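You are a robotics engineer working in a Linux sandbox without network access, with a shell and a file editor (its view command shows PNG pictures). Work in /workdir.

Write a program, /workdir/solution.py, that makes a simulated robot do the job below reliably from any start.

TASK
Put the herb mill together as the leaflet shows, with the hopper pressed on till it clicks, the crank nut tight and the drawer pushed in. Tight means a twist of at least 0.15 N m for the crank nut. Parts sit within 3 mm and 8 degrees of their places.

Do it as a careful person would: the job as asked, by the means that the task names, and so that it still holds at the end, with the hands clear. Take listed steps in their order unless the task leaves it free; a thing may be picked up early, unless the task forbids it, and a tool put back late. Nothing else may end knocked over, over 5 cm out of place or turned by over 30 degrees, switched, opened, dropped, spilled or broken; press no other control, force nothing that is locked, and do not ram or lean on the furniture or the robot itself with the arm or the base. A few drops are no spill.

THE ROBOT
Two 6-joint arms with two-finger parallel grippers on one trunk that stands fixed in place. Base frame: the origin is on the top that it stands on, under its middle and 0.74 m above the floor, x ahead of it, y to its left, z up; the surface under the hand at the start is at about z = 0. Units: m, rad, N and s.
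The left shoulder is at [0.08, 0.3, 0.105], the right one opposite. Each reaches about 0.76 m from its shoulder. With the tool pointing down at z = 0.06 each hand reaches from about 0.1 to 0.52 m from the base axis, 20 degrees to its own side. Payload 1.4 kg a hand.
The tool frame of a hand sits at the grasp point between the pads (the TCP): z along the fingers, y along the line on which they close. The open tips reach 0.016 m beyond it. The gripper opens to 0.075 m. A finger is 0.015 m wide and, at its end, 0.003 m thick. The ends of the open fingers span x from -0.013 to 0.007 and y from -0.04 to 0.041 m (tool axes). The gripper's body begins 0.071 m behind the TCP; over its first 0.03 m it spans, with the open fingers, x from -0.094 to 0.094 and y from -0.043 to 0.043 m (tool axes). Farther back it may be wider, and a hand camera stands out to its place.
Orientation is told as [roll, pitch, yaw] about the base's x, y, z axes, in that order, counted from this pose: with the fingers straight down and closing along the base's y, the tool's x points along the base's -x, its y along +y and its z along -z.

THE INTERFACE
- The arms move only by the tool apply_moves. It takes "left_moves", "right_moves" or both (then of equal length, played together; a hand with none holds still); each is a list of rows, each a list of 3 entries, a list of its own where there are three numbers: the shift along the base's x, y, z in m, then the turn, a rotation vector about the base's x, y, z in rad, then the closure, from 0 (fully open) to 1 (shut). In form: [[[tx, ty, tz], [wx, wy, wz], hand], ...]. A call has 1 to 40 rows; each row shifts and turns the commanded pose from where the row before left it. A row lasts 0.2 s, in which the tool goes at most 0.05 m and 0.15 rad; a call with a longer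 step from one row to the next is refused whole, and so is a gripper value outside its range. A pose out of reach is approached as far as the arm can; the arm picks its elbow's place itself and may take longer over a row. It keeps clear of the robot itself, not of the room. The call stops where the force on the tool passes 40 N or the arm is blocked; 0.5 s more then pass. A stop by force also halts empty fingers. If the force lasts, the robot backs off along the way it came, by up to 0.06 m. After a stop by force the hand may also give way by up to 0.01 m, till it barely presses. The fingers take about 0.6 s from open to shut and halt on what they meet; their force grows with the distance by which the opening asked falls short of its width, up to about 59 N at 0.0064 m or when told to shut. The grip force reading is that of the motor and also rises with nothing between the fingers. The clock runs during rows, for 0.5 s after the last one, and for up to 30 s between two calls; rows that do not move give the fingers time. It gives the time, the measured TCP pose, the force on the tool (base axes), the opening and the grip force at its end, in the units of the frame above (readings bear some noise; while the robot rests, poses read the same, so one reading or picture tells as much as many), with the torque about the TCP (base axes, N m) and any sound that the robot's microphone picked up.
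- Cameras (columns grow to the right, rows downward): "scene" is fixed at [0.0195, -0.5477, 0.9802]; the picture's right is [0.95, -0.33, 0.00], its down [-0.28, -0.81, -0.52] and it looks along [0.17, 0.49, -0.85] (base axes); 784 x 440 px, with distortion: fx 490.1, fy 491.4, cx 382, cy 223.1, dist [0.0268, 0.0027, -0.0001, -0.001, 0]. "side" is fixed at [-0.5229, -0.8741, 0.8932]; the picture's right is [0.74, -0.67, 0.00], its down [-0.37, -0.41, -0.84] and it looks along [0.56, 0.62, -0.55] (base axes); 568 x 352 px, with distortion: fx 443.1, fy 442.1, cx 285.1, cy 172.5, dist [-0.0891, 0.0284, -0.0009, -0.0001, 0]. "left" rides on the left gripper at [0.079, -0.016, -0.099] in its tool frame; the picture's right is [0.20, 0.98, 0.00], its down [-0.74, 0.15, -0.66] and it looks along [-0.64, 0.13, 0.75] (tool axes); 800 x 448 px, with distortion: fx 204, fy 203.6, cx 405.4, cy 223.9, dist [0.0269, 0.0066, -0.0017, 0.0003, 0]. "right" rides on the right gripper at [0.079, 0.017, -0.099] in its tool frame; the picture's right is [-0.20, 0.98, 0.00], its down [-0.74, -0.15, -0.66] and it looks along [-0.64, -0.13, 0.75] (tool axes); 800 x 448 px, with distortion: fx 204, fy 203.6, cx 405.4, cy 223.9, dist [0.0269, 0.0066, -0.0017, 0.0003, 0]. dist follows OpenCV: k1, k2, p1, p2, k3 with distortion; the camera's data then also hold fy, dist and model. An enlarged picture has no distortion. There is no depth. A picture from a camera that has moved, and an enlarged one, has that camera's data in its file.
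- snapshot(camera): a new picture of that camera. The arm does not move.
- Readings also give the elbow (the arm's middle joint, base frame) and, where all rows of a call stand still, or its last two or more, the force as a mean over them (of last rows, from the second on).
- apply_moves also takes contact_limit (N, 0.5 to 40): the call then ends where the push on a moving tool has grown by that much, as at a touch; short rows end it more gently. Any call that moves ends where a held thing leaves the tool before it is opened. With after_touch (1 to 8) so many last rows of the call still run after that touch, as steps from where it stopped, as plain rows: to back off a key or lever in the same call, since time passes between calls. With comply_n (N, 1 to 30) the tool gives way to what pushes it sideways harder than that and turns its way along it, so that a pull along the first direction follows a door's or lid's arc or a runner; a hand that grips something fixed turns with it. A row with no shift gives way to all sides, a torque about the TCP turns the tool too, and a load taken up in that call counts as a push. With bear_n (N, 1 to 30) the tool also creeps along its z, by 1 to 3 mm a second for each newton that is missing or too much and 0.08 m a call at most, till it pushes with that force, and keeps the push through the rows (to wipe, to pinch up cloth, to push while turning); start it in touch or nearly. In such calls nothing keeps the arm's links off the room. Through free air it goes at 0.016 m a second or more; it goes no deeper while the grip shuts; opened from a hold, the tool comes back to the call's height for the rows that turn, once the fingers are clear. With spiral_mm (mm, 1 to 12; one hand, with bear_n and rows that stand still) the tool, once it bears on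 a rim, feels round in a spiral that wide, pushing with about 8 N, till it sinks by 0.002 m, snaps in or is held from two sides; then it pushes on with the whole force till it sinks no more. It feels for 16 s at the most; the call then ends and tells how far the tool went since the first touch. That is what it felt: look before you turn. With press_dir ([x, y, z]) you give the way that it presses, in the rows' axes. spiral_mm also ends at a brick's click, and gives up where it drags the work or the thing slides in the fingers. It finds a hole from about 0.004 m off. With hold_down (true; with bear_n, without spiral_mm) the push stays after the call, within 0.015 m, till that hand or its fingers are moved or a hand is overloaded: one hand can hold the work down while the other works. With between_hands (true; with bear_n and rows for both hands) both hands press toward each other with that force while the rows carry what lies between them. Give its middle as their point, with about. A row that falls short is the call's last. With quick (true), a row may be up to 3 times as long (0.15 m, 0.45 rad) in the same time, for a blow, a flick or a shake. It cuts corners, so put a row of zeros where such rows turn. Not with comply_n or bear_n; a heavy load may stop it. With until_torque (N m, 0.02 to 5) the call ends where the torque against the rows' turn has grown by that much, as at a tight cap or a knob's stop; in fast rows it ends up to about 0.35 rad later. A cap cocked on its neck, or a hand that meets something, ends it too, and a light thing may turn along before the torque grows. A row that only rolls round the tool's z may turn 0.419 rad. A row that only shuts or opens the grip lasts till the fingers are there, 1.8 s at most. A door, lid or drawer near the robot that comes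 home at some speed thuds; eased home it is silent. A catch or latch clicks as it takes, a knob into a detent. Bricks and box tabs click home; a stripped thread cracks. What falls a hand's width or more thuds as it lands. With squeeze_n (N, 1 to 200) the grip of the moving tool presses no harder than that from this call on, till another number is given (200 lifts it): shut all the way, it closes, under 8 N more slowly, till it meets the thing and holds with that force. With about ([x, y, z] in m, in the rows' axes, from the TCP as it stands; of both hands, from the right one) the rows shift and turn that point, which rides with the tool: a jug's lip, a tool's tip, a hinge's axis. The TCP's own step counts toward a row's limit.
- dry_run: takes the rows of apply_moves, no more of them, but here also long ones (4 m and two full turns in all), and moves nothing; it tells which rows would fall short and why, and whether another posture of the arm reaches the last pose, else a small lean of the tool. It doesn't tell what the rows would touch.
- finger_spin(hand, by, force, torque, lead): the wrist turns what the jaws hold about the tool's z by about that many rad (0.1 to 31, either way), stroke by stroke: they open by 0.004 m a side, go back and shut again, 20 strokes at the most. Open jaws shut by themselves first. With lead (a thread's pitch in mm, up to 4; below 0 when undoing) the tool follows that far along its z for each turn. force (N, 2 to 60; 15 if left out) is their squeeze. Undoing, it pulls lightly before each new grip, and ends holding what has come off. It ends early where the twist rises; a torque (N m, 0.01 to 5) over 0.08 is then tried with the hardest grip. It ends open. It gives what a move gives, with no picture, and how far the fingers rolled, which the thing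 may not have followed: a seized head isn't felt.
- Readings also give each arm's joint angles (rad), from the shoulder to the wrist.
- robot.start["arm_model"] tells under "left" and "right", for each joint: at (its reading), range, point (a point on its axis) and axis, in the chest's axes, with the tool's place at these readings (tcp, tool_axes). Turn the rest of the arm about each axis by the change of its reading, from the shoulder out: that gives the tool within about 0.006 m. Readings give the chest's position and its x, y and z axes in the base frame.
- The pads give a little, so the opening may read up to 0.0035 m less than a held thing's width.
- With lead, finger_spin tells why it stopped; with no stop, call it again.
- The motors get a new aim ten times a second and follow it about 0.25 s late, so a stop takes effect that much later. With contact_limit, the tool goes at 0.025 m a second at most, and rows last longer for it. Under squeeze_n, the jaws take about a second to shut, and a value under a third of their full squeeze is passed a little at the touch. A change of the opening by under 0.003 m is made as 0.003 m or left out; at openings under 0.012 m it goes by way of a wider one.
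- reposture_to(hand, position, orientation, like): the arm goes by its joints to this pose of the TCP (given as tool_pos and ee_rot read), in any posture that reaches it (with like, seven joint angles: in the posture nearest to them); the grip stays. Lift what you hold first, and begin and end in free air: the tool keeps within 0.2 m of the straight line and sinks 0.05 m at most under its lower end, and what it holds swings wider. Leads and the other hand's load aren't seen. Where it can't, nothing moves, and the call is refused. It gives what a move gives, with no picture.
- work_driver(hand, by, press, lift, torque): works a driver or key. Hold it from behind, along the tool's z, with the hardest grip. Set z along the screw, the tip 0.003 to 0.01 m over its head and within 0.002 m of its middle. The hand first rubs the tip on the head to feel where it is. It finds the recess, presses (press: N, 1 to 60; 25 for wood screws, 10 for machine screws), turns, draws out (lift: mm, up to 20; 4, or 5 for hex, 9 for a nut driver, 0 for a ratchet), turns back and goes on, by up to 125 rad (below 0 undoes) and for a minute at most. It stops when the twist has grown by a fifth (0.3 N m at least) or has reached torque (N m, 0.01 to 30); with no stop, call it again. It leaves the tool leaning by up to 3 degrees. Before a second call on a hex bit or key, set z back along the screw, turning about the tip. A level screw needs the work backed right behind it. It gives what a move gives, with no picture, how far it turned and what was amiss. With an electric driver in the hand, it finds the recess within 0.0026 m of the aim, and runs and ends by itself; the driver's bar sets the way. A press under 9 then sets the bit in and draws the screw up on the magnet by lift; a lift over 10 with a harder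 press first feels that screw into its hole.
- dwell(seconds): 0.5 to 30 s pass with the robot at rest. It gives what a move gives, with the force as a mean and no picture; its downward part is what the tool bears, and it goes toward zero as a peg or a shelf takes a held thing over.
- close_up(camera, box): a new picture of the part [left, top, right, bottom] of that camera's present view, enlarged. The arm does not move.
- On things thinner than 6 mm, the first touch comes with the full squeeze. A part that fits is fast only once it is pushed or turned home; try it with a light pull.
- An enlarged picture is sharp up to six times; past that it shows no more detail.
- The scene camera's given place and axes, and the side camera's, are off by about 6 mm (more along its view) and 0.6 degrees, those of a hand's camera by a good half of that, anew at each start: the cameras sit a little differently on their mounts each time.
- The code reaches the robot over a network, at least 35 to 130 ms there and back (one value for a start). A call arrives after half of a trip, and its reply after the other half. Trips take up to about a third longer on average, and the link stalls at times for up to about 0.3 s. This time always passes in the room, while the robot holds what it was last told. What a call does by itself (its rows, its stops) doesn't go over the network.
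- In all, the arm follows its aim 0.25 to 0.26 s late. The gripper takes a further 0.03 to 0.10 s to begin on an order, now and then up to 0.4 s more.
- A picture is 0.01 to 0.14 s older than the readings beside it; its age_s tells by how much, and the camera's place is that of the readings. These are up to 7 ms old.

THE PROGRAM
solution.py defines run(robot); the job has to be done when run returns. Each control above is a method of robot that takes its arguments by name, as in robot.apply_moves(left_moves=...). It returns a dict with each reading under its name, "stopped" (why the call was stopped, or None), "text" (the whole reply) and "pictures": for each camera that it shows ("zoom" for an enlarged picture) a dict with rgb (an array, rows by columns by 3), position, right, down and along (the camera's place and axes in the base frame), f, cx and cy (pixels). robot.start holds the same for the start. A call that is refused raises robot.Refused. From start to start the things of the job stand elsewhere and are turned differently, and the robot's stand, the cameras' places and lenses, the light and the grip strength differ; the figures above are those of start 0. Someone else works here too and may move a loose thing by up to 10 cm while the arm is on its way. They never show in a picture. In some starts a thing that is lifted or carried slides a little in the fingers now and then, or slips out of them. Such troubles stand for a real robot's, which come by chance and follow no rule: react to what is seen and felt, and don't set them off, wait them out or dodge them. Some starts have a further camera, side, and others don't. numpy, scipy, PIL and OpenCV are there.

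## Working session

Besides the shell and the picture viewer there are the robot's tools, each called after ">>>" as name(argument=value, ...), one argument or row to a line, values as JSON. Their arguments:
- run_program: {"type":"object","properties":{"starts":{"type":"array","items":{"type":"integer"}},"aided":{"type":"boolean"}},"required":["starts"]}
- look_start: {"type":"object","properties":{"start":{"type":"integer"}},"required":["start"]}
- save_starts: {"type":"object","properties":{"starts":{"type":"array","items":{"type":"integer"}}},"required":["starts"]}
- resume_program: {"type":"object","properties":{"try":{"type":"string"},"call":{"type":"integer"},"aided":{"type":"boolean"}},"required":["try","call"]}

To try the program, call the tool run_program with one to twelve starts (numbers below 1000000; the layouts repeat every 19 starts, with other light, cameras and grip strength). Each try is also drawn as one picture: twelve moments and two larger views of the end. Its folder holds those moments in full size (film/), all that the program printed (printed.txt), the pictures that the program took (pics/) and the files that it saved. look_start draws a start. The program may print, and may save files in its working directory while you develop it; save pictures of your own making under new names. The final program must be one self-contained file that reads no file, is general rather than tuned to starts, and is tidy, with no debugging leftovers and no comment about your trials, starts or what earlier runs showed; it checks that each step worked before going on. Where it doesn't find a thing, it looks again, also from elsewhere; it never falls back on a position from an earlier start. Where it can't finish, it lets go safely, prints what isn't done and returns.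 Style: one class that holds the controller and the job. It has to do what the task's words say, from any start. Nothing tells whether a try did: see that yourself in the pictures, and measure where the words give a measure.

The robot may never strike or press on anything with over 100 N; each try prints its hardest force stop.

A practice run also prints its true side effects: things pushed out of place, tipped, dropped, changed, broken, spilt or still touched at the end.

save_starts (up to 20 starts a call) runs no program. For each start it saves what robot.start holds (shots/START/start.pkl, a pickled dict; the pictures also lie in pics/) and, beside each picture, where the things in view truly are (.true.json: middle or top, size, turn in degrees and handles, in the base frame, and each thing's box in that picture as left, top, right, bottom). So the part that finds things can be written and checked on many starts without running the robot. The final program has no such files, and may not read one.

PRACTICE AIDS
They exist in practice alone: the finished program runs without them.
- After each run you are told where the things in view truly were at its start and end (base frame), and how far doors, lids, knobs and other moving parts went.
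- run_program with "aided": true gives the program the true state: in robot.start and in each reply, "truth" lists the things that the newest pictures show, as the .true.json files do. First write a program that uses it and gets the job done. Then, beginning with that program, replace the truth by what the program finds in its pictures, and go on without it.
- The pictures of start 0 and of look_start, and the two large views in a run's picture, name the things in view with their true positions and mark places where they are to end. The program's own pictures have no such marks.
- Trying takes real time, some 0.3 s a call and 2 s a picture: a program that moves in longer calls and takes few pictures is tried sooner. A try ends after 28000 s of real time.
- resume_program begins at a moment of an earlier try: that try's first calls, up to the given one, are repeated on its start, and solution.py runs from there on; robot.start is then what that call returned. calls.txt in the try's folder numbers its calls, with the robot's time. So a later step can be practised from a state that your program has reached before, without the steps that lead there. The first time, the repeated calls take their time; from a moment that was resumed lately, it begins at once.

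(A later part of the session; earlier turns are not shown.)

```bash
cd /workdir; cat src/c_vision.py src/d_search.py src/e_parts.py
```

```text
# ---------------------------------------------------------------- pictures

def make_view(picture, pose):
    rgb = np.asarray(picture["rgb"])
    return Record(rgb=rgb, image=np.sqrt(rgb.astype(np.float32) + 4) * 16, pose=pose, size=np.array(rgb.shape[1::-1]),
                  focal=np.array([picture["f"], picture.get("fy", picture["f"])]), dist=picture.get("dist"),
                  centre=np.array([picture["cx"], picture["cy"]]), layers={})


def through_lens(view, local):
    """Pixels of points in the camera's frame."""
    depth = np.maximum(local[..., Z], 1e-3)
    x, y = local[..., X] / depth, local[..., Y] / depth
    if view.dist is not None:
        k1, k2, p1, p2, k3 = view.dist
        r2 = x * x + y * y
        capped = np.minimum(r2, 6)
        gain = 1 + capped * (k1 + capped * (k2 + capped * k3)) + 2 * (p1 * y + p2 * x)
        x, y = x * gain + p2 * r2, y * gain + p1 * r2
    return np.stack([x * view.focal[0] + view.centre[0], y * view.focal[1] + view.centre[1]], -1)


def pixels(view, points):
    return through_lens(view, moved(inverse(view.pose), points))


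def in_picture(view, uv, margin=3):
    return ((uv > margin) & (uv < view.size - 1 - margin)).all(-1)


def sample(image, uv):
    uv = np.clip(uv, -9, 9999).astype(np.float32)
    return cv2.remap(image, uv[..., 0], uv[..., 1], cv2.INTER_LINEAR, borderMode=cv2.BORDER_REPLICATE)


def blurred(view, sigma):
    if sigma not in view.layers:
        view.layers[sigma] = cv2.GaussianBlur(view.image, (0, 0), sigma)
    return view.layers[sigma]


def likeness(colours, paint):
    """How well colours fit a paint, from 0 to 1."""
    red, green, blue = np.moveaxis(2 * np.log(colours), -1, 0)
    redness, blueness, limits = red - green, red + blue - 2 * green, PAINTS[paint]
    within = np.minimum(np.minimum(redness - limits[..., 0], limits[..., 1] - redness),
                        np.minimum(blueness - limits[..., 2], limits[..., 3] - blueness))
    return np.clip(.5 + within / .08, 0, 1)


def evidence(view, level):
    """Where edges of eight directions and each paint lie near, at 2 ** level pixels to the cell."""
    if ("cells", level) not in view.layers:
        if level == 1:
            image = cv2.resize(blurred(view, .7), None, fx=.5, fy=.5, interpolation=cv2.INTER_AREA)
            gx, gy = (cv2.Sobel(image, -1, *order) / 4 for order in ((1, 0), (0, 1)))
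            xx, yy, xy = (gx * gx).sum(2), (gy * gy).sum(2), (gx * gy).sum(2)
            strength = np.clip((np.sqrt(np.hypot(xx - yy, 2 * xy)) - 4) / 14, 0, 1)
            doubled = np.arctan2(2 * xy, xx - yy)
            cells = [strength * np.clip(np.cos(doubled - i * np.float32(PI / 4)) * 2.5 - 1.3, 0, 1) for i in range(8)]
            cells += [likeness(image, paint) for paint in range(len(PAINTS))]
        else:
            evidence(view, level - 1)
            cells = [np.ascontiguousarray(cv2.dilate(cell, np.ones((2, 2)), anchor=(0, 0))[::2, ::2])
                     for cell in view.layers["cells", level - 1]]
        view.layers["cells", level] = cells
    if ("near", level) not in view.layers:
        view.layers["near", level] = np.array([
            (cv2.blur(cv2.dilate(cell, np.ones((3, 3))), (3, 3)) * 2 + cv2.GaussianBlur(cell, (3, 3), 0)) / 2.6
            for cell in view.layers["cells", level]])
    return view.layers["near", level]


def cast(eye, targets, faces):
    """For the ray through each target, the first face it meets and how near: 1 at the target, 0 for none."""
    a, b, c = (faces - eye).astype(np.float32).swapaxes(0, 1)
    planes = np.cross(b, c), np.cross(c, a), np.cross(a, b)
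    volume = (planes[0] * a).sum(1, keepdims=True)
    volume[np.abs(volume) < 1e-13] = np.inf
    u, v, w = ((targets - eye).astype(np.float32) @ (plane / volume).T for plane in planes)
    nearness = (u + v + w) * (np.minimum(np.minimum(u, v), w) >= 0)
    first = nearness.argmax(1)
    return first, nearness[np.arange(len(first)), first]


def outline(shape, eye):
    """Points and tangents of the shape's edges and of its outline as seen from the eye."""
    points, tangents = [shape.points], [shape.tangents]
    for pose, (r0, z0, r1, z1, count) in shape.cones:
        x, y, z = moved(inverse(pose), eye)
        cosine = (r0 + (r1 - r0) * (z - z0) / (z1 - z0)) / (np.hypot(x, y) + 1e-9)
        for side in (1, -1) if abs(cosine) < .98 else ():
            angle = np.arctan2(y, x) + side * np.arccos(cosine)
            a, b = moved(pose, [(r * np.cos(angle), r * np.sin(angle), h) for r, h in ((r0, z0), (r1, z1))])
            points.append(a + np.outer((np.arange(count) + .5) / count, b - a))
            tangents.append(np.tile(unit(b - a), (count, 1)))
    return np.concatenate(points), np.concatenate(tangents)


def visible_marks(view, shape, pose, cover, most):
    """The shape's edge points that the view should show past the cover, with the paints on their two sides."""
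    eye = moved(inverse(pose), view.pose[:3, 3])
    points, tangents = outline(shape, eye)
    local = moved(inverse(view.pose) @ pose, points)
    keep = in_picture(view, through_lens(view, local)) & (local[:, Z] > .02)
    keep = np.flatnonzero(keep & (np.abs((unit(points - eye) * tangents).sum(1)) < .95))
    keep = keep[thinned(len(keep), 2 * most)]
    if not len(keep):
        return None
    points, tangents = points[keep], tangents[keep]
    away = norm(points - eye, axis=1)
    faces = np.concatenate([shape.faces, moved(inverse(pose), cover.reshape(-1, 3)).reshape(-1, 3, 3)])
    clear = cast(eye, points, faces)[1] * (1 - .0012 / away) < 1
    if clear.sum() < 12:
        return None
    points, tangents, away = points[clear], tangents[clear], away[clear]
    scale = view.focal[0] / np.median(local[keep, Z])
    aside = max(.0007, 2 / scale)
    across = unit(np.cross(tangents, points - eye)) * aside
    sides = []
    for side in (-1, 1):
        face, nearness = cast(eye, points + side * across, shape.faces)
        sides.append(np.where(nearness > .8, shape.paints[face], ANY))
    return Record(points=points, tangents=tangents, sides=np.array(sides), scale=scale, aside=aside * scale)


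def projected_marks(view, marks, pose):
    """The marks' pixels and normals, and how far they move along these for a twist of the pose."""
    points = moved(pose, marks.points)
    uv, *stepped = pixels(view, points + np.vstack([np.zeros(3), np.eye(3) * 1e-6])[:, None])
    slopes = (np.stack(stepped, -1) - uv[..., None]) / 1e-6
    along = unit(np.einsum("nij,nj->ni", slopes, marks.tangents @ pose[:3, :3].T))
    normals = along[:, ::-1] * [1, -1]
    pull = np.einsum("ni,nij->nj", normals, slopes)
    return uv, normals, np.c_[pull, np.cross(points - pose[:3, 3], pull)]


def find_edges(view, marks, uv, normals, reach):
    """The offset along each normal to the likeliest edge within about reach pixels, and its quality."""
    step = max(.5, reach / 6)
    offsets = np.arange(-20, 21) * step
    image = blurred(view, .7 if step < 1 else 1.2 if step < 2.5 else 2.5)
    line = uv[:, None] + offsets[:, None] * normals[:, None]
    along = normals[:, None, ::-1] * [-1, 1] * np.clip(1.5 * step, 1.5, 4)
    profile = sum(sample(image, line + k * along) for k in (-1, 0, 1)) / 3
    span = 2 if step < .8 else 1
    contrast = norm(np.roll(profile, -span, 1) - np.roll(profile, span, 1), axis=2)
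    quality = contrast ** 2 / (contrast ** 2 + 81) * (.8 + .2 * contrast / (contrast[:, 3:-3].max(1, keepdims=True) + 1e-6))
    quality *= (contrast >= np.roll(contrast, 1, 1)) & (contrast > np.roll(contrast, -1, 1))
    aside = int(np.clip(round(marks.aside / step), 2, 8))
    for side, paints in zip((-1, 1), marks.sides):
        quality *= .35 + .65 * np.roll(likeness(profile, paints[:, None]), -side * aside, 1)
    best = (quality * np.exp(-.5 * (offsets / reach) ** 2))[:, 5:-5].argmax(1) + 5
    rows = np.arange(len(best))
    a, b, c = (contrast[rows, best + k] for k in (-1, 0, 1))
    fraction = np.clip(.5 * (a - c) / np.minimum(a - 2 * b + c, -1e-6), -.5, .5)
    return offsets[best] + step * fraction, quality[rows, best] * in_picture(view, uv)


def rough_poses(view, marks, pose, covariance, rng):
    """The few best poses of a coarse-to-fine random search within the covariance, and their blur in pixels."""
    _, normals, slopes = projected_marks(view, marks, pose)
    root = np.linalg.cholesky(covariance)
    _, widths, axes = np.linalg.svd(slopes @ root / np.sqrt(len(slopes)), full_matrices=False)
    if widths[0] < 2:
        return [pose], 2 * widths[0]
    top = next(level for level in range(1, 7) if np.prod(np.maximum(1, 3 * widths / 2 ** level)) < 2500 or level == 6)
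    few = thinned(len(normals), 70)
    direction = np.round(np.arctan2(normals[few, 1], normals[few, 0]) / PI * 8).astype(int) % 8
    channels = np.vstack([direction, 8 + marks.sides[:, few]])
    to_twist = (root @ axes.T * (widths > .5)).T

    def rate(guesses, level):
        cells = evidence(view, level)
        uv = through_lens(view, moved(inverse(view.pose) @ nudged(pose, guesses @ to_twist), marks.points[few]))
        column, row = (np.clip((uv[..., k] + .5) / 2 ** level, 0, cells.shape[2 - k] - 1).astype(int) for k in (0, 1))
        edge, left, right = (cells[channel, row, column] for channel in channels)
        return ((.2 + edge) * (.3 + left) * (.3 + right)).mean(-1) / 2 - .003 * (guesses ** 2).sum(-1)

    def distinct(guesses, rating, apart, count):
        chosen = []
        for _ in range(count):
            chosen.append(guesses[rating.argmax()])
            rating = np.where(norm((guesses - chosen[-1]) * widths, axis=1) < apart, -np.inf, rating)
            if rating.max() < rate(chosen[0][None], level)[0] * .7:
                break
        return np.array(chosen)

    level = top
    guesses = rng.normal(size=(int(np.clip(3 * np.prod(np.maximum(1, 3 * widths / 2 ** top)), 200, 4000)), 6))
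    guesses *= np.clip(widths / 2 ** top, .3, 1.2) * (widths > .5)
    guesses[0] = 0
    seeds = distinct(guesses, rate(guesses, top), 1.5 * 2 ** top, 10)
    for level in np.repeat(range(top, 0, -1), 2):
        steps = rng.normal(size=(len(seeds), 50, 6)) * np.minimum(.5, .45 * 2 ** level / (widths + 1e-9)) * (widths > .5)
        steps[:, 0] = 0
        rating = rate(seeds[:, None] + steps, level)
        seeds, rating = seeds + steps[np.arange(len(seeds)), rating.argmax(1)], rating.max(1)
    return nudged(pose, distinct(seeds, rating, 4, 3) @ to_twist), 5


def refine(view, marks, pose, prior, covariance, reaches):
    """Draws the marks onto the picture's edges, held by the prior pose and its covariance."""
    stiffness = np.linalg.inv(covariance)
    for reach in reaches:
        uv, normals, slopes = projected_marks(view, marks, pose)
        errors, quality = find_edges(view, marks, uv, normals, reach)
        weights = quality / (reach ** 2 + (1.5 * errors) ** 2) * min(1, 150 / len(errors))
        information = slopes.T @ (slopes * weights[:, None])
        pull = slopes.T @ (weights * errors) + stiffness @ twist_between(pose, prior)
        pose = nudged(pose, np.linalg.solve(information + stiffness, pull))
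    twist = twist_between(prior, pose)
    return Record(pose=pose, information=information, marks=marks, surprise=twist @ stiffness @ twist,
                  score=np.mean(quality * np.exp(-.5 * (errors / reaches[-1]) ** 2)))


def match(view, shape, pose, covariance, cover, rng):
    """The best fit of a shape near a pose, or None where the view doesn't show it.

    The fit's covariance is the given one, widened by what the model's own errors allow.
    """
    marks = visible_marks(view, shape, pose, cover, 160)
    if marks is None:
        return None
    points = moved(pose, marks.points)
    middle = points.mean(0)
    ray, vague = middle - view.pose[:3, 3], .00012 + .2 / marks.scale
    share = vague / np.sqrt(points.var(0).sum())
    carry = lever(pose[:3, 3] - middle)
    covariance = covariance + carry @ block_diag(np.eye(3) * vague ** 2 + np.outer(ray, ray) * share ** 2,
                                                 np.eye(3) * share ** 2) @ carry.T
    fine = max(1, .00022 * marks.scale)
    starts, blur = rough_poses(view, marks, pose, covariance, rng)
    reaches = np.geomspace(max(blur, 2 * fine), 1.3 * fine, 4)
    fit = max((refine(view, marks, start, pose, covariance, reaches) for start in starts), key=merit)
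    marks = visible_marks(view, shape, fit.pose, cover, 260)
    if marks is None:
        return None
    fit = refine(view, marks, fit.pose, pose, covariance, fine * np.array([2.5, 1.8, 1.3, 1, 1]))
    fit.covariance = covariance
    return fit


def merit(fit):
    return -1 if fit is None else fit.score - .003 * fit.surprise


# ---------------------------------------------------------------- searching the bench

CELL, LAYER, LAYERS = .004, .008, 15
AREA = np.meshgrid(np.arange(-68, 92) * CELL, np.arange(-136, 136) * CELL, indexing="ij")


def bench_guess(views):
    """Where the two boards lie, from their colour against the table's."""
    outer = np.array([(x, y) for x in (-1, -.5, 0, .5, 1) for y in (-1, -.5, 0, .5, 1) if 1 in (abs(x), abs(y))])
    probes = [np.vstack([outer * (BOARD_HALF + margin) + [0, side * BOARD_OFFSET] for side in (1, -1)])
              for margin in (-.02, .02)]
    x, y, yaw = every(np.arange(.28, .42, .01), np.arange(-.25, .4, .01), [-.05, 0, .05])
    poses = shift(x, y, 0) @ turn(Z, yaw)
    rating = np.zeros(len(poses))
    for view in views:
        board, green = (likeness(blurred(view, 1.2), paint) for paint in (BOARD, GREEN))
        for points, sign in zip(probes, (1, -1)):
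            uv = pixels(view, moved(poses, np.c_[points, np.zeros(len(points))]))
            rating += sign * (sample(board - green, uv) * in_picture(view, uv)).sum(1)
    return poses[rating.argmax()]


def colour_volume(views, cover):
    """How like each paint the cells over the bench look in the views; for ANY, how rich in edges.

    The views and the cover are given in the bench's frame. A view says nothing where it shows the cover.
    """
    points = np.stack(np.broadcast_arrays(*AREA, np.arange(LAYERS)[:, None, None] * LAYER), -1)
    points[..., Z] += ground_height(points)
    sums, weights = np.zeros((len(PAINTS), *points.shape[:3]), np.float32), np.full(points.shape[:3], .3, np.float32)
    for view in views:
        eye, image = view.pose[:3, 3], blurred(view, .7)
        edges = norm(cv2.morphologyEx(image, cv2.MORPH_GRADIENT, np.ones((3, 3))), axis=2)
        edges = cv2.blur(np.clip(edges / 20 - .5, 0, 1), (3, 3))
        shown = np.ones(image.shape[:2], np.uint8)
        for face in moved(inverse(view.pose), np.concatenate([view.cover, cover])):
            ahead = [a + (b - a) * np.clip((.01 - a[Z]) / (b[Z] - a[Z] + 1e-9), 0, 1) if a[Z] < .01 else a
                     for a in face for b in face if b[Z] >= .01]
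            if ahead:
                cv2.fillConvexPoly(shown, cv2.convexHull(through_lens(view, np.array(ahead)).astype(np.int32)), 0)
        shown = np.float32(cv2.erode(shown, np.ones((7, 7))))
        for k, layer in enumerate(points):
            uv, away = pixels(view, layer), norm(eye - layer, axis=-1)
            weight = np.float32(sample(shown, uv) * in_picture(view, uv) * np.minimum(1, .0015 * view.focal[0] / away)
                                * np.clip(2 * (eye[Z] - layer[..., Z]) / away - .4, 0, 1))
            colours = sample(image, uv)
            sums[:, k] += weight * [likeness(colours, paint) if paint else sample(edges, uv) for paint in range(len(PAINTS))]
            weights[k] += weight
    return sums / weights


def colour_probes(shape):
    """Points on the shape with their paints and a positive weight, and points round it with a negative one."""
    points, paints = surface_points(shape, 300)
    eyes = [(0, 0, 9), (7, 0, 9), (-7, 0, 9), (0, 7, 9), (0, -7, 9)]
    seen = sum(cast(np.array(eye), points, shape.faces)[1] < 1.00005 for eye in eyes)
    keep = np.flatnonzero(seen >= 2)
    keep = keep[thinned(len(keep), 36)]
    around = np.random.default_rng(0).uniform(points.min(0) - [.02, .02, 0], points.max(0) + [.02, .02, 0], (900, 3))
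    gaps = cdist(around[:, :2], points[:, :2]).min(1)
    around = around[(gaps > .009) & (gaps < .018)][:36]
    nearest = keep[cdist(around, points[keep]).argmin(1)]
    weights = np.r_[np.full(len(keep), 1 / len(keep)), np.full(len(around), -.8 / len(around))]
    return np.vstack([points[keep], around]), np.r_[paints[keep], paints[nearest]], weights


def sweep(colours, shape, headings):
    """For each cell of the bench, how well the shape fits the colours there at best, and at which heading."""
    points, paints, weights = colour_probes(shape)
    rows, columns = AREA[0].shape
    pad = int(norm(points[:, :2], axis=1).max() / CELL) + 2
    padded = np.pad(colours, ((0, 0), (0, 0), (pad, pad), (pad, pad)))
    ratings = []
    for angle in headings:
        cells = np.round(moved(turn(Z, angle), points) / [CELL, CELL, LAYER]).astype(int) + [pad, pad, 0]
        ratings.append(sum(np.float32(weight) * padded[paint, np.clip(k, 0, LAYERS - 1), i:i + rows, j:j + columns]
                           for (i, j, k), paint, weight in zip(cells, paints, weights)))
    return np.max(ratings, 0), headings[np.argmax(ratings, 0)]


def looking_postures(rng):
    """A stock of arm postures to take pictures from."""
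    joints = rng.uniform([-2, -1, .7, -.2, -.6, -1.8], [2, 1.1, 2.4, 1.1, .6, 1.8], (60000, 6))
    joints[:, 3] = PI - joints[:, 1:4].sum(1)
    joints = joints[joint_room(joints) > .12]
    tools = arm_frames(joints)[-1]
    return joints[(tools[:, Z, 3] > .05) & (tools[:, Z, 3] < .36) & (norm(tools[:, :2, 3], axis=1) > .17)]


def in_sight(cameras, points):
    """Which points each pose of a hand camera has in its picture, and not behind its own hand."""
    x, y, z = np.moveaxis(moved(inverse(cameras), points), -1, 0)
    return (np.abs(x) < 1.5 * z) & (np.abs(y) < .95 * z) & ((y < -.2 * z) | (np.abs(x) > z))

# ---------------------------------------------------------------- the parts

TALLEST_PART = .125
REST = np.array([0, -.55, 1.75, 1.3, 0, 0])
LEAST_MERIT = .25


def part(shape):
    return Record(shape=shape, hull=outposts(shape, 20))


PARTS = {"base": part(base_shape()), "ring": part(ring_shape()), "spindle": part(spindle_shape()), "hopper": part(hopper_shape()),
         "bush": part(bush_shape()), "lid": part(lid_shape()), "crank": part(crank_shape()), "nut": part(nut_shape()), "drawer": part(drawer_shape())}
```

```bash
cd /workdir; cat src/f_state.py src/g_motion.py src/h_looking.py
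```

```text
# ---------------------------------------------------------------- the builder

class Setback(Exception):
    """A step went wrong in a way that another try may mend."""


class MillBuilder:
    """Keeps track of the arms and the things, moves the arms, and builds the mill."""

    def __init__(self, robot):
        self.robot, self.rng = robot, np.random.default_rng(0)
        self.postures = looking_postures(self.rng)
        self.things, self.doubt = {}, np.zeros((0, 0))
        self.lenses, self.fitted = {}, []
        for side in SIDES:
            self.put(side + " foot", FEET[side], spread(.005, .004, .003, .008, .012, .001))
            hand = self.put(side, np.eye(4), spread(*np.repeat([.03, DRIFT, .02, .0015], 6)))
            hand.parent, hand.flaws = side + " foot", np.r_[np.zeros(18), BACKLASH].reshape(4, 6)
            hand.reading = self.joints_read(side, robot.start)
            hand.aim, hand.sense, hand.closure = hand.reading, np.zeros(6), 0.
        self.read(robot.start)
        for eye in (*SIDES, "scene"):
            picture = robot.start["pictures"][eye]
            pose = pose_from(picture["position"], np.transpose([picture[key] for key in ("right", "down", "along")]))
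            shift_error, turn_error = (.003, .007) if eye in SIDES else (.008, .012)
            self.put(eye + " camera", pose, spread(*[shift_error] * 3, *[turn_error] * 3), eye if eye in SIDES else None)
            self.lenses[eye] = make_view(picture, pose)

    # ------------------------------------------------------------ the filter

    def put(self, name, pose, covariance, parent=None, shape=None):
        """Starts afresh on a thing at a pose in the room; from now on it rides with the parent."""
        if name not in self.things:
            size = len(self.doubt)
            self.things[name] = Record(at=slice(size, size + len(covariance)), twists=np.eye(6), shape=None)
            self.doubt = block_diag(self.doubt, covariance)
        thing, frame = self.things[name], self.pose(parent)
        thing.pose, thing.parent, thing.shape = inverse(frame) @ pose, parent, shape or thing.shape
        self.doubt[thing.at], self.doubt[:, thing.at] = 0, 0
        self.loosen(name, covariance)
        return thing

    def loosen(self, name, covariance):
        """Adds doubt, given in the room's axes, to a thing that may have shifted."""
        thing = self.things[name]
        axes = np.kron(np.eye(len(covariance) // 3), self.pose(thing.parent)[:3, :3])
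        self.doubt[thing.at, thing.at] += axes.T @ covariance @ axes

    def pose(self, name):
        return np.eye(4) if name is None else self.pose(self.things[name].parent) @ self.things[name].pose

    def slopes(self, name, point):
        """How the filter's state twists a thing about a point."""
        if name is None:
            return np.zeros((6, len(self.doubt)))
        thing = self.things[name]
        slopes = self.slopes(thing.parent, point)
        axes = np.kron(np.eye(2), self.pose(thing.parent)[:3, :3])
        slopes[:, thing.at] += lever(point - self.pose(name)[:3, 3]) @ axes @ thing.twists
        return slopes

    def against(self, name, other):
        """The slopes and the covariance of a thing's pose against another thing."""
        point = self.pose(name)[:3, 3]
        slopes = self.slopes(name, point) - self.slopes(other, point)
        return slopes, slopes @ self.doubt @ slopes.T + 1e-12 * np.eye(6)

    def absorb(self, name, camera, fit):
        """Takes a match into the filter."""
        gain = self.doubt @ self.against(name, camera)[0].T
        change = gain @ np.linalg.solve(fit.covariance, twist_between(self.pose(name), fit.pose))
        self.doubt -= gain @ np.linalg.solve(np.eye(6) + fit.information @ fit.covariance, fit.information) @ gain.T
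        self.doubt = (self.doubt + self.doubt.T) / 2
        for key, thing in self.things.items():
            if key in SIDES:
                thing.flaws = thing.flaws + change[thing.at].reshape(4, 6)
                self.refresh(thing)
            else:
                thing.pose = nudged(thing.pose, change[thing.at])

    @staticmethod
    def flaw_shares(joints, sense):
        """How much a joint's offset, drift, sag and backlash each add to its reading."""
        return np.array([np.ones(6), np.ones(6), overhang(joints), sense])

    def refresh(self, hand):
        shares = self.flaw_shares(hand.reading, hand.sense)
        hand.joints = hand.reading + (shares * hand.flaws).sum(0)
        frames = arm_frames(hand.joints)
        hand.pose, hand.twists = frames[-1], np.tile(joint_twists(frames), 4) * shares.ravel()

    @staticmethod
    def joints_read(side, reply):
        tool = pose_from(reply[side + "_tool_pos"], Rotation.from_euler("xyz", reply[side + "_ee_rot"]).as_matrix())
        return arm_joints(inverse(FEET[side]) @ tool @ FINGERS_DOWN)

    def read(self, reply):
        """Takes in the readings. The farther an arm has moved, the more of its joints' drift is new."""
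        for side in SIDES:
            hand, reading = self.things[side], self.joints_read(side, reply)
            kept = np.exp(-norm(reading - hand.reading) / .6)
            drift = slice(hand.at.start + 6, hand.at.start + 12)
            self.doubt[drift] *= kept
            self.doubt[:, drift] *= kept
            self.doubt[drift, drift] += (1 - kept ** 2) * DRIFT ** 2 * np.eye(6)
            hand.flaws[1] *= kept
            hand.reading, hand.gap = reading, max(0, reply[side + "_finger_gap"])
            hand.shape = joined(*finger_shapes(hand.gap))
            self.refresh(hand)

    def held_by(self, side):
        return next((name for name in PARTS if name in self.things and self.things[name].parent == side), None)

    def known_things(self):
        return [name for name, thing in self.things.items() if thing.shape and name not in SIDES]

    # ------------------------------------------------------------ moving

    def joints_for(self, side, tools):
        return arm_joints(inverse(self.pose(side + " foot")) @ tools)

    def tools_at(self, side, joints):
        return self.pose(side + " foot") @ arm_frames(joints)[-1]

    def send(self, side, twists, **options):
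        """Plays rows on one arm, up to a stop."""
        hand = self.things[side]
        rows = [[twist[:3].tolist(), twist[3:].tolist(), float(hand.closure)] for twist in twists]
        for first in range(0, len(rows), 40):
            for twist in twists[first:first + 40]:
                hand.aim = arm_joints(nudged(arm_frames(hand.aim)[-1], twist))
            reply = self.robot.apply_moves(**{side + "_moves": rows[first:first + 40]}, **options)
            self.read(reply)
            if reply["stopped"]:
                hand.aim = hand.reading
                break
        return reply

    def drive(self, side, path, pace=.75, **options):
        """Takes an arm along a path of true joint values, aiming past each by the lag that friction causes."""
        hand = self.things[side]
        aim, here, twists = hand.aim, hand.joints, []
        for joints in path:
            moving = np.abs(joints - here) > .0015
            hand.sense = np.where(moving, np.sign(joints - here), hand.sense)
            wanted = joints - (self.flaw_shares(joints, hand.sense) * hand.flaws).sum(0)
            following = np.where(moving, wanted + hand.sense * LAG, aim)
            twists += list(rows_between(aim, following, pace))
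            aim, here = following, np.where(moving, joints, here)
        if len(twists) > 3:
            twists[-1:] = [twists[-1] * .75, twists[-1] * .25]
        reply = self.send(side, twists, **options)
        if reply["stopped"] and not options:
            raise Setback(f"the {side} arm was {reply['stopped']}")
        return reply

    def line(self, side, goal, step=.01, **options):
        """Takes a hand straight to a pose."""
        start = self.pose(side)
        twist = twist_between(start, goal)
        count = int(max(norm(twist[:3]), .1 * norm(twist[3:])) / step) + 1
        path = self.joints_for(side, nudged(start, np.outer(np.arange(1, count + 1) / count, twist)))
        if joint_room(path).min() < 0:
            raise Setback(f"the {side} hand can't reach that far")
        return self.drive(side, path, **options)

    def rise(self, side, height):
        """Lifts a hand straight up, leaning it outward where the arm needs that."""
        tool, path = self.pose(side), []
        while tool[Z, 3] < height:
            out = unit((tool[:3, 3] - FEET[side][:3, 3]) * [1, 1, 0])
            choices = nudged(shift(.01 * UP) @ tool, np.outer(np.arange(0, .3, .02), np.r_[0, 0, 0, np.cross(out, UP)]))
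            joints = self.joints_for(side, choices)
            best = np.minimum(joint_room(joints), .08).argmax()
            if joint_room(joints[best]) < -.05:
                break
            tool = choices[best]
            path.append(joints[best])
        if path:
            self.drive(side, path[1::2] + path[-1:])

    def fingers(self, side, gap, **options):
        """Sets the gripper and returns its opening."""
        self.things[side].closure = np.clip(1 - gap / FULL_GAP, 0, 1)
        self.send(side, np.zeros((2, 6)), **options)
        return self.things[side].gap

    def balls(self, side, joints, gap=None, load=None):
        """The centres and radii of balls that fill an arm and its load, and the room that each should have."""
        frames = [self.pose(side + " foot") @ frame for frame in arm_frames(joints)]
        local = hand_balls(self.things[side].gap if gap is None else gap)
        wishes = np.clip(.003 + .2 * (FINGER_TIP - local[:, Z]), 0, .02)
        if load is not None:
            local, wishes = np.vstack([local, np.c_[load, np.zeros(len(load))]]), np.r_[wishes, np.full(len(load), .008)]
        centres = [moved(frames[-1], local[:, :3])] + [moved(frames[joint], [centre]) for joint, *centre, _ in LINK_BALLS]
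        return (np.concatenate(centres, -2), np.r_[local[:, 3], [ball[-1] for ball in LINK_BALLS]],
                np.r_[wishes, np.full(len(LINK_BALLS), .025)])

    def load(self, side):
        """Points that span what a hand holds, in its frame."""
        name = self.held_by(side)
        return moved(self.things[name].pose, PARTS[name].hull) if name else None

    def obstacles(self, *ignored):
        return [(self.pose(name), self.things[name].shape) for name in self.known_things()
                if name not in ignored and self.things[name].parent not in SIDES]

    def clearance(self, side, joints, obstacles, gap=None, load=None, margin=0., other=()):
        """The room round an arm at each of the joints, as a share of what it should have, up to 1.

        Other lists joints of the other arm to keep off. Till the parts are all found, any place may hold one.
        """
        centres, radii, wishes = self.balls(side, joints, gap, load)
        points = centres.reshape(-1, 3)
        if all(name in self.known_things() for name in PARTS):
            room = points[:, Z] - ground_height(moved(inverse(self.pose("bench")), points))
        else:
            room = points[:, Z] - TALLEST_PART * (norm(points[:, :2] - FEET[side][:2, 3], axis=1) > .12)
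        for pose, shape in obstacles + [(np.eye(4), STAND)]:
            local = moved(inverse(pose), points)
            near = norm(local, axis=1) < reach_of(shape) + .09
            room[near] = np.minimum(room[near], distance_to(shape, local[near]))
        for posture in other:
            theirs, sizes, _ = self.balls(OTHER[side], posture, load=self.load(OTHER[side]))
            near = np.flatnonzero(cdist(points, theirs[sizes > .03]).min(1) < .2)
            room[near] = np.minimum(room[near], (cdist(points[near], theirs) - sizes).min(1) - .01)
        return np.minimum(1, ((room.reshape(centres.shape[:-1]) - radii) / np.maximum(wishes, margin)).min(-1))

    def route(self, side, goal):
        """A clear path to the joints: straight if that will do, else by way of raised postures."""
        start, obstacles = self.things[side].joints, self.obstacles()

        def room(joints):
            return self.clearance(side, joints, obstacles, load=self.load(side), margin=.025,
                                  other=[self.things[OTHER[side]].joints])

        ends = room(np.array([start, goal]))
        raising = self.rng.uniform([-.2, -.6, -.4, -.3, -.2, -.2], [.2, 0, .3, .3, .2, .2], (60, 2, 6))
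        detours = [start, goal] + raising * np.geomspace(.15, 1.8, 60)[:, None, None]
        for corners in [[], *detours[joint_room(detours).min(1) > .06]]:
            path = np.array([start, *corners, goal])
            steps = np.vstack([np.linspace(a, b, int(norm(b - a) / .05) + 2) for a, b in zip(path, path[1:])])
            needed = np.minimum.reduce([np.minimum(.8, end - .1 + 2 * norm(steps - joints, axis=1))
                                        for end, joints in zip(ends, (start, goal))])
            if all((room(steps[first::4]) > needed[first::4]).all() for first in (2, 0, 1, 3) if first < len(steps)):
                return path[1:]
        return None

    def travel(self, side, goal):
        path = self.route(side, goal)
        if path is None:
            self.rest(OTHER[side])
            self.rise(side, self.pose(side)[Z, 3] + .04)
            path = self.route(side, goal)
        if path is None:
            raise Setback(f"the {side} arm finds no clear way")
        self.drive(side, path)

    def rest(self, side):
        """Draws an arm back over its own side of the bench."""
        if norm(self.things[side].joints - REST) > .1 and (path := self.route(side, REST)) is not None:
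            self.drive(side, path)

    def make_room(self, side, postures):
        """Has the other arm keep off these joints of an arm."""
        if self.clearance(OTHER[side], self.things[OTHER[side]].joints[None], [], margin=.04, other=postures)[0] < 1:
            self.rest(OTHER[side])

    # ------------------------------------------------------------ looking

    def arm_faces(self, side, joints, eye, gap=None):
        """The skin of an arm, but for what lies round a camera at the eye."""
        gap = self.things[side].gap if gap is None else gap
        centres, radii, _ = self.balls(side, joints, gap)
        bulky = (radii > .03) & (norm(centres - eye, axis=1) > .05)
        hand = joined(*finger_shapes(gap), PALM).faces
        return np.concatenate([moved(self.tools_at(side, joints), hand), ball_faces(centres[bulky], radii[bulky])])

    def cover(self, eye, points, ignored=(), postures=None):
        """The faces that may hide the points from the eye."""
        postures = {side: self.things[side].joints for side in SIDES} | (postures or {})
        faces = np.concatenate([self.arm_faces(side, joints, eye) for side, joints in postures.items() if side not in ignored]
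                               + [moved(self.pose(name), self.things[name].shape.faces)
                                  for name in self.known_things() if name not in ignored] + [STAND.faces])
        middle, centres = points.mean(0), faces.mean(1)
        radius, length = norm(points - middle, axis=1).max(), norm(middle - eye)
        along = np.clip((centres - eye) @ (middle - eye) / length ** 2, 0, 1)
        aside = norm(centres - eye - np.outer(along, middle - eye), axis=1)
        return faces[aside < 1.3 * radius * along + norm(faces - centres[:, None], axis=2).max(1)]

    def snapshot(self, eye):
        return make_view(self.robot.snapshot(camera=eye)["pictures"][eye], self.pose(eye + " camera"))

    def enlarged(self, eye, points, margin):
        """An enlarged view of the points and of a margin round them, or None if they are out of the picture."""
        lens = self.lenses[eye]
        lens.pose = self.pose(eye + " camera")
        uv = pixels(lens, (points[:, None] + margin * np.vstack([np.eye(3), -np.eye(3)])).reshape(-1, 3))
        if in_picture(lens, uv).mean() < .3:
            return None
        low, high = np.clip([uv.min(0), uv.max(0)], 0, lens.size)
        half = lens.size * np.clip(((high - low) / lens.size).max(), 1 / 6, 1) / 2
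        middle = np.clip((low + high) / 2, half, lens.size - half)
        reply = self.robot.close_up(camera=eye, box=np.r_[middle - half, middle + half].astype(int).tolist())
        return make_view(reply["pictures"]["zoom"], lens.pose)

    def try_match(self, view, eye, name):
        view.pose, pose, shape = self.pose(eye + " camera"), self.pose(name), self.things[name].shape
        cover = self.cover(view.pose[:3, 3], moved(pose, shape.points), [name])
        return match(view, shape, pose, self.against(name, eye + " camera")[1], cover, self.rng)

    def measure(self, view, eye, name):
        """Matches a thing in a view; tells whether it is there, and if so, takes that into the filter."""
        fit = self.try_match(view, eye, name) if view else None
        if merit(fit) > LEAST_MERIT:
            self.absorb(name, eye + " camera", fit)
        return merit(fit) > LEAST_MERIT

    def view_of(self, eye, *names):
        hulls = np.vstack([moved(self.pose(name), PARTS[name].hull) for name in names])
        doubt = max(np.trace(self.against(name, eye + " camera")[1][:3, :3]) for name in names)
        return self.enlarged(eye, hulls, .003 + 1.5 * np.sqrt(doubt))

    def look(self, eye, *names):
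        """Measures parts in one enlarged picture; tells for each whether it was seen."""
        view = self.view_of(eye, *names)
        return [self.measure(view, eye, name) for name in names]

    def take_vantage(self, side, rate, points=None, ignored=(), beside=None):
        """Moves a hand to the clear posture whose camera pose rates best and from which the points show.

        Beside lists joints of the other arm, which will be at the first of them for the picture.
        """
        hand, obstacles = self.things[side], self.obstacles()
        beside = [self.things[OTHER[side]].joints] if beside is None else beside
        postures = np.vstack([hand.joints, self.postures])
        cameras = self.tools_at(side, postures) @ self.things[side + " camera"].pose
        rating = rate(cameras) / (1 + .15 * norm(postures - hand.joints, axis=1))
        order = np.argsort(-rating)[:400]
        order = order[rating[order] > 0]
        for batch in np.split(order, range(25, len(order), 25)):
            room = self.clearance(side, postures[batch], obstacles, load=self.load(side), margin=.025, other=beside)
            for k in batch[room > .9]:
                eye = cameras[k, :3, 3]
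                if points is not None:
                    cover = self.cover(eye, points, ignored, {side: postures[k], OTHER[side]: beside[0]})
                    if len(cover) and (cast(eye, points, cover)[1] > 1.01).mean() > .2:
                        continue
                if k == 0:
                    return True
                if (path := self.route(side, postures[k])) is not None:
                    self.drive(side, path)
                    return True
        return False

    def face(self, side, points, ignored=(), distance=.2, elevation=.9, across=None, beside=None):
        """Turns a hand's camera on the points from about a distance and elevation, and across another eye's view."""
        def rate(cameras):
            rays = cameras[:, :3, 3] - points.mean(0)
            misfit = np.log(norm(rays, axis=1) / distance) ** 2 + 3 * (np.arcsin(unit(rays)[:, Z]) - elevation) ** 2
            if across is not None:
                misfit += 2 * (unit(rays) @ unit(across - points.mean(0))) ** 4
            return in_sight(cameras, points[thinned(len(points), 6)]).all(1) * np.exp(-misfit)

        return self.take_vantage(side, rate, points, ignored, beside)

    def nearer_side(self, point):
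        return min(SIDES, key=lambda side: norm(FEET[side][:3, 3] - point))

    def get_bearings(self):
        """Lifts the hands, sets the hand cameras by their fingers and finds the bench."""
        self.put("bench", bench_guess(list(self.lenses.values())), spread(.025, .025, 1e-4, 1e-4, 1e-4, .05),
                 shape=bench_shape())
        for side in SIDES:
            self.rise(side, .19)
            self.fingers(side, FULL_GAP)
            tips = moved(self.pose(side), [(0, y, z) for y in (-.05, .05) for z in (FINGER_TIP, -.03)])
            self.measure(self.enlarged(side, tips, .004), side, side)
        for side in SIDES:
            self.rest(side)
        views = {eye: self.snapshot(eye) for eye in ("scene", *SIDES)}
        self.put("bench", bench_guess([*views.values(), *self.lenses.values()]), spread(.015, .015, 1e-4, 1e-4, 1e-4, .04))
        for eye, view in views.items():
            self.measure(view, eye, "bench")

    def scan(self, places, count):
        """Takes wide pictures that cover the places, and returns them as views in the bench's frame."""
        views, seen = [], np.zeros(len(places))

        def quality(cameras):
            rays = (cameras[:, None, :3, 3] - places).astype(np.float32)
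            away = norm(rays, axis=2)
            return in_sight(cameras, places) * np.clip(rays[..., Z] / away * 2 - .6, 0, 1) * np.minimum(1, .3 / away)

        def note(eye):
            view = self.snapshot(eye)
            self.measure(view, eye, "bench")
            camera, into = self.pose(eye + " camera"), inverse(self.pose("bench"))
            robot = [self.arm_faces(side, self.things[side].joints, camera[:3, 3]) for side in SIDES] + [STAND.faces]
            view.pose, view.cover, view.layers = into @ camera, moved(into, np.concatenate(robot)), {}
            views.append(view)

        for side in SIDES:
            own = np.array([self.nearer_side(place) == side for place in places])
            for _ in range(round(count * own.mean())):
                if self.take_vantage(side, lambda cameras: quality(cameras) @ (np.exp(-seen) * (.3 + own))):
                    note(side)
                    seen += quality(self.pose(side + " camera")[None])[0]
            self.rest(side)
        note("scene")
        return views
```

```bash
cd /workdir; cat dev_tail.py core.py mock.py build.py exp/e1.py t_sweep.py ov.py; ls runs exp
```

```text
# ================================================================ DEV
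import os, pickle, time, json, glob
np.set_printoptions(precision=1, suppress=True, linewidth=200)
START = int(os.getcwd().split('start')[-1].split('_')[0]) if 'start' in os.getcwd() else 0

class Proxy:
    def __init__(s, robot): s._r, s.n, s.t, s.start, s.Refused, s.truth = robot, 0, 0, robot.start, robot.Refused, {}
    def __getattr__(s, k):
        def f(**a):
            s.n += 1; r = getattr(s._r, k)(**a); s.t = r.get('t', s.t); s.last = r
            for t in (r.get('truth') or []): s.truth[t['name']] = t
            extra = [l for l in r['text'].split('\n') if not l.startswith(('t:', 'left_', 'right_', 'chest', 'taken')) and 'joints allow' not in l and 'of its own' not in l and l.strip()]
            if extra and k not in ('snapshot', 'close_up'): LOG(s, 'REPLY', extra)
            return r
        return f

def LOG(robot, *a):
    with open('log.txt', 'a') as f: print('%4d %6.1f' % (robot.n, robot.t), *a, file=f)

class Dev(MillBuilder):
    def __init__(s, robot, resume=None):
        robot = Proxy(robot); s.moves = []; s.k = 0
        os.makedirs('ov', exist_ok=True)
        if resume:
            s.__dict__.update(pickle.load(open(resume, 'rb'))); s.robot = robot; s.postures = looking_postures(np.random.default_rng(0))
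            robot.n = int(resume.split('_')[-1][:-4])
            for n, t in s.things.items():
                if n in PARTS and t.shape: t.shape = PARTS[n].shape
        else: super().__init__(robot)
    def log(s, *a): LOG(s.robot, *a)
    def checkpoint(s, tag):
        for v in s.lenses.values(): v.layers = {}
        pickle.dump({k: v for k, v in s.__dict__.items() if k not in ('robot', 'postures', 'moves')}, open(f'ck_{tag}_{s.robot.n}.pkl', 'wb'))
    def try_match(s, view, eye, name):
        prior = s.pose(name); cov = s.against(name, eye + ' camera')[1]; fit = super().try_match(view, eye, name)
        if fit is None: s.log('  match', eye, name, None); return fit
        s.log('  match', eye, name, 'score %.2f sur %.0f n %d' % (fit.score, fit.surprise, len(fit.marks.points)), 'd', twist_between(prior, fit.pose) * 1000, 'sd', np.sqrt(np.diag(cov)) * 1000, 'px/mm %.1f' % (fit.marks.scale / 1000))
        view.__dict__.setdefault('drawn', []).append((pixels(view, moved(fit.pose, fit.marks.points)), fit.score, name, merit(fit)))
        im = view.rgb[..., ::-1].copy(); best = {}
        for d in view.drawn:
            if d[2] not in best or d[3] > best[d[2]][3]: best[d[2]] = d
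        for uv, sc, _, _ in best.values():
            for u in uv: cv2.circle(im, tuple(int(round(a * 16)) for a in np.clip(u, -99, 9999)), 16, (255, 255, 0) if sc > .3 else (255, 0, 255), -1, cv2.LINE_AA, 4)
        view.__dict__.setdefault('n', s.robot.n)
        cv2.putText(im, '%d %s ' % (view.n, eye[0]) + ' '.join('%s %.2f' % (d[2], d[1]) for d in best.values()), (4, 28), 0, 1, (0, 255, 255), 2)
        cv2.imwrite('ov/%04d.jpg' % view.n, im)
        return fit
    def drive(s, side, path, *a, **k):
        h = s.things[side]; before = (h.reading.copy(), h.aim.copy(), h.sense.copy()); goal = s.tools_at(side, path[-1]); p0 = s.pose(side)
        try: return super().drive(side, path, *a, **k)
        finally:
            s.moves.append((side, *before, h.reading.copy(), h.aim.copy(), h.sense.copy(), path[-1] - h.joints, dict(k)))
            s.log('drive', side, 'by', (goal - p0)[:3, 3] * 1000, 'to', goal[:3, 3] * 1000, 'err', twist_between(goal, s.pose(side)) * 1000, 'dq', (h.joints - path[-1]) * 1000, 'F', np.array(s.robot.last[side + '_ft_force']), k or '')
    def finish(s): pickle.dump(s.moves, open('moves.pkl', 'wb')); s.log('cpu', time.process_time())
import glob,os,json,pickle,time,sys
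exec(compile(''.join(open(f).read() for f in sorted(glob.glob('/workdir/src/*.py'))),'/workdir/v/all.py','exec'))
open('/workdir/v/all.py','w').write(''.join(open(f).read() for f in sorted(glob.glob('/workdir/src/*.py'))))
np.set_printoptions(precision=4,suppress=True,linewidth=170)
def load(f):
    p=json.load(open(f[:-4]+'.json')); p['rgb']=cv2.imread(f)[...,::-1].copy(); return p
def camT(p):
    T=shift(p['position']); T[:3,:3]=Rotation.from_matrix(np.array([p['right'],p['down'],p['along']]).T).as_matrix(); return T
def runpics(run):
    d=sorted(glob.glob('/workdir/runs/'+run+'*'))[0]
    return sorted([f for f in glob.glob(f'{d}/pics/*.png') if not os.path.basename(f).startswith('000')],key=lambda f:int(os.path.basename(f).split('_')[0]))
def grid(ims,cols,name='v/a.png',w=None):
    if w: ims=[cv2.resize(i,(w,int(w*.56)),interpolation=cv2.INTER_AREA) for i in ims]
    ims=list(ims)
    while len(ims)%cols: ims.append(ims[0]*0)
    cv2.imwrite(name,np.vstack([np.hstack(ims[i:i+cols]) for i in range(0,len(ims),cols)]))
def truth(k):
    out=[]
    for f in glob.glob(f'/workdir/shots/{k%19}/pics/000_*.true.json'):
        for t in json.load(open(f))['things']:
            if not any(t['name']==o['name'] and t['centre']==o['centre'] for o in out): out.append(t)
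    return out
def drawfit(v,fits,text=''):
    im=v.rgb[...,::-1].copy()
    for fit in fits:
        if fit is None: continue
        for u in pixels(v,moved(fit.pose,fit.marks.points)): cv2.circle(im,tuple(int(round(a*16)) for a in np.clip(u,-99,9999)),18,(255,255,0) if fit.score>.3 else (255,0,255),-1,cv2.LINE_AA,4)
    cv2.putText(im,text,(4,24),0,.8,(0,255,255),2); return im
NOCOVER=np.zeros((0,3,3))
from core import *
NAME={'base':'mill base','ring':'ring burr','spindle':'burr spindle','hopper':'mill hopper','bush':'bearing bush','lid':'hopper lid','crank':'mill crank','nut':'crank nut','drawer':'mill drawer'}
MID={'base':(0,-.013,.035),'ring':(0,0,.012),'spindle':(0,0,.0565),'hopper':(0,0,.03),'bush':(0,0,.0094),'lid':(0,0,.0105),'crank':(.0375,0,.017),'nut':(0,0,.007),'drawer':(0,0,.0187)}
def true_bench(k):
    b=[t for t in truth(k) if t['name']=='parts board']; c=np.mean([t['centre'] for t in b],0)
    return shift(c[0],c[1],0)@turn(Z,np.radians(b[0]['yaw']+90))
def true_pose(t,n,B=None):
    R=turn(Z,np.radians(t.get('yaw',0))); tilt=np.radians(t.get('tilt',0))
    if tilt>1: R=R@turn(Y,tilt)
    elif tilt and B is not None:
        p=moved(inverse(B),t['centre']); e=np.array([p[0],abs(p[1])-.29])/BOARD_HALF
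        d=np.array([np.sign(e[0]),0,0]) if abs(e[0])>abs(e[1]) else np.array([0,np.sign(e[1])*np.sign(p[1]),0])
        R=nudged(R,np.r_[0,0,0,np.cross(UP,d)*tilt])
    return shift(t['centre'])@R@shift(-np.array(MID[n]))
class Mock:
    class Refused(Exception): pass
    def __init__(s,k):
        s.start=pickle.load(open(f'/workdir/shots/{k%19}/start.pkl','rb')); s.q={h:MillBuilder.joints_read(h,s.start) for h in SIDES}
        s.cmd={h:arm_frames(s.q[h])[-1] for h in SIDES}; s.gap={h:.075 for h in SIDES}; s.n=0; s.t=0; s.width={h:0 for h in SIDES}
    def reply(s):
        r={'stopped':None,'text':'','t':s.t}
        for h in SIDES:
            T=FEET[h]@arm_frames(s.q[h])[-1]@inverse(FINGERS_DOWN); r[h+'_tool_pos']=T[:3,3]; r[h+'_ee_rot']=Rotation.from_matrix(T[:3,:3]).as_euler('xyz'); r[h+'_finger_gap']=s.gap[h]; r[h+'_ft_force']=[0,0,0]
        return r
    def apply_moves(s,**a):
        s.n+=1
        for h in SIDES:
            for p,w,g in a.get(h+'_moves',[]):
                assert norm(p)<=.05 and norm(w)<=.15 and 0<=g<=1,(p,w,g)
                s.cmd[h]=nudged(s.cmd[h],np.r_[p,w]); c=arm_joints(s.cmd[h]); s.q[h]=np.clip(s.q[h],c-LAG,c+LAG); s.gap[h]=max(s.width[h],.075*(1-g)); s.t+=.2
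                if joint_room(c)<-.02: print('   LIMIT',h,c)
        s.t+=.6; return s.reply()
    def snapshot(s,camera): s.n+=1; return {'pictures':s.start['pictures']}
    def close_up(s,camera,box): s.n+=1; return {'pictures':{'zoom':s.start['pictures'][camera]}}
import sys,glob
src=''.join(open(f).read() for f in sorted(glob.glob('/workdir/src/*.py')))
if len(sys.argv)>1:
    src+=open('/workdir/dev_tail.py').read()+'\n'+open(sys.argv[1]).read()
open('/workdir/solution.py','w').write(src); compile(src,'solution.py','exec'); print(len(src.split('\n')),'lines')
def run(robot):
    b=Dev(robot)
    try:
        b.get_bearings()
        x,y=every(np.arange(-.22,.34,.06),np.arange(-.48,.49,.06)); keep=(x<.17)|(np.abs(y)>.2)
        places=moved(b.pose('bench'),np.c_[x,y,0*x][keep])
        views=b.scan(places,8)
        b.checkpoint('scan'); pickle.dump([(v.rgb,{k:x for k,x in vars(v).items() if k not in('image','rgb','drawn')}) for v in views],open('views.pkl','wb'))
        print('bench',b.pose('bench')[:3,3]*1000,np.degrees(heading(b.pose('bench'))),b.robot.t)
    finally: b.finish()
from mock import *
def views_of(d):
    out=[]
    for rgb,o in pickle.load(open(d+'/views.pkl','rb')):
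        v=Record(**o); v.rgb=rgb; v.image=np.sqrt(rgb.astype(np.float32)+4)*16; out.append(v)
    return out
ims=[]
for d in sys.argv[1:]:
    k=int(d.split('start')[-1]); V=views_of(d); B=true_bench(k); tr={t['name']:t for t in truth(k)}
    P={n:inverse(B)@true_pose(tr[NAME[n]],n,B) for n in PARTS}; cover=[SURROUNDINGS.faces]
    for group in (('base','drawer','hopper','lid'),('crank','ring','nut','bush'),('spindle',)):
        t0=time.time(); vol=colour_volume(V,np.concatenate(cover)); t1=time.time()-t0
        for n in group:
            for rest in [np.eye(4)]+[shift(0,0,.01)@turn(Y,1.693)@shift(0,0,-.0565)]*(n=='spindle'):
                lying=rest[2,2]<.9
                r,h=sweep(vol,placed(rest,PARTS[n].shape),np.arange(0,2*PI,PI/12) if lying or n in('base','crank','drawer') else np.zeros(1)); out=[]
                if n=='spindle': ims.append(r.copy()*1.5)
                want=moved(P[n],MID[n] if n=='spindle' else (0,0,0))
                for i in range(4):
                    j=np.unravel_index(r.argmax(),r.shape); xy=np.array([AREA[0][j],AREA[1][j],0]); e=norm(xy[:2]-want[:2])*1000
                    out.append('%.2f'%r[j]+('*(%.0f|%.0f)'%(e,np.degrees(wrapped(h[j]-heading(P[n]@inverse(rest))))) if e<20 else ''))
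                    r[np.hypot(AREA[0]-xy[0],AREA[1]-xy[1])<.03]=-9
                print(n[:3]+'-L'*int(lying),*out,end=' | ')
            cover.append(moved(P[n],PARTS[n].shape.faces))
    print(k,'%.1fs'%t1); ims+=[vol[ANY,8],vol[GREY,8]]
grid([cv2.resize((np.clip(i[::-1,::-1],0,1)*255).astype(np.uint8),None,fx=1.3,fy=1.3) for i in ims],4)
import sys,cv2,numpy as np,glob,os
# usage: ov.py RUN_startK cols width first [last | more...]   overlays by call number
if os.path.exists('v/a.png'): os.remove('v/a.png')
d='runs/'+sys.argv[1].replace('_','_start'); cols=int(sys.argv[2]); w=int(sys.argv[3]); fs=sorted(glob.glob(d+'/ov/*.jpg')); sel=[]
for a in sys.argv[4:]:
    lo,hi=(a.split('-')*2)[:2]; sel+=[f for f in fs if int(lo)<=int(os.path.basename(f)[:4])<=int(hi)]
ims=[cv2.resize(cv2.imread(f),(w,int(w*.56)),interpolation=cv2.INTER_AREA) for f in sel]
while len(ims)%cols: ims.append(ims[0]*0)
cv2.imwrite('v/a.png',np.vstack([np.hstack(ims[i:i+cols]) for i in range(0,len(ims),cols)]))
exp:
e1.py

runs:
002_start3
003_start0
004_start0
005_start0
005_start10
005_start8
006_start10
006_start14
006_start16
006_start5
007_start0
007_start16
007_start8
008_start0
008_start16
008_start8
009_start0
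009_start3
011_start10
011_start14
011_start19
011_start25
011_start27
011_start32
```

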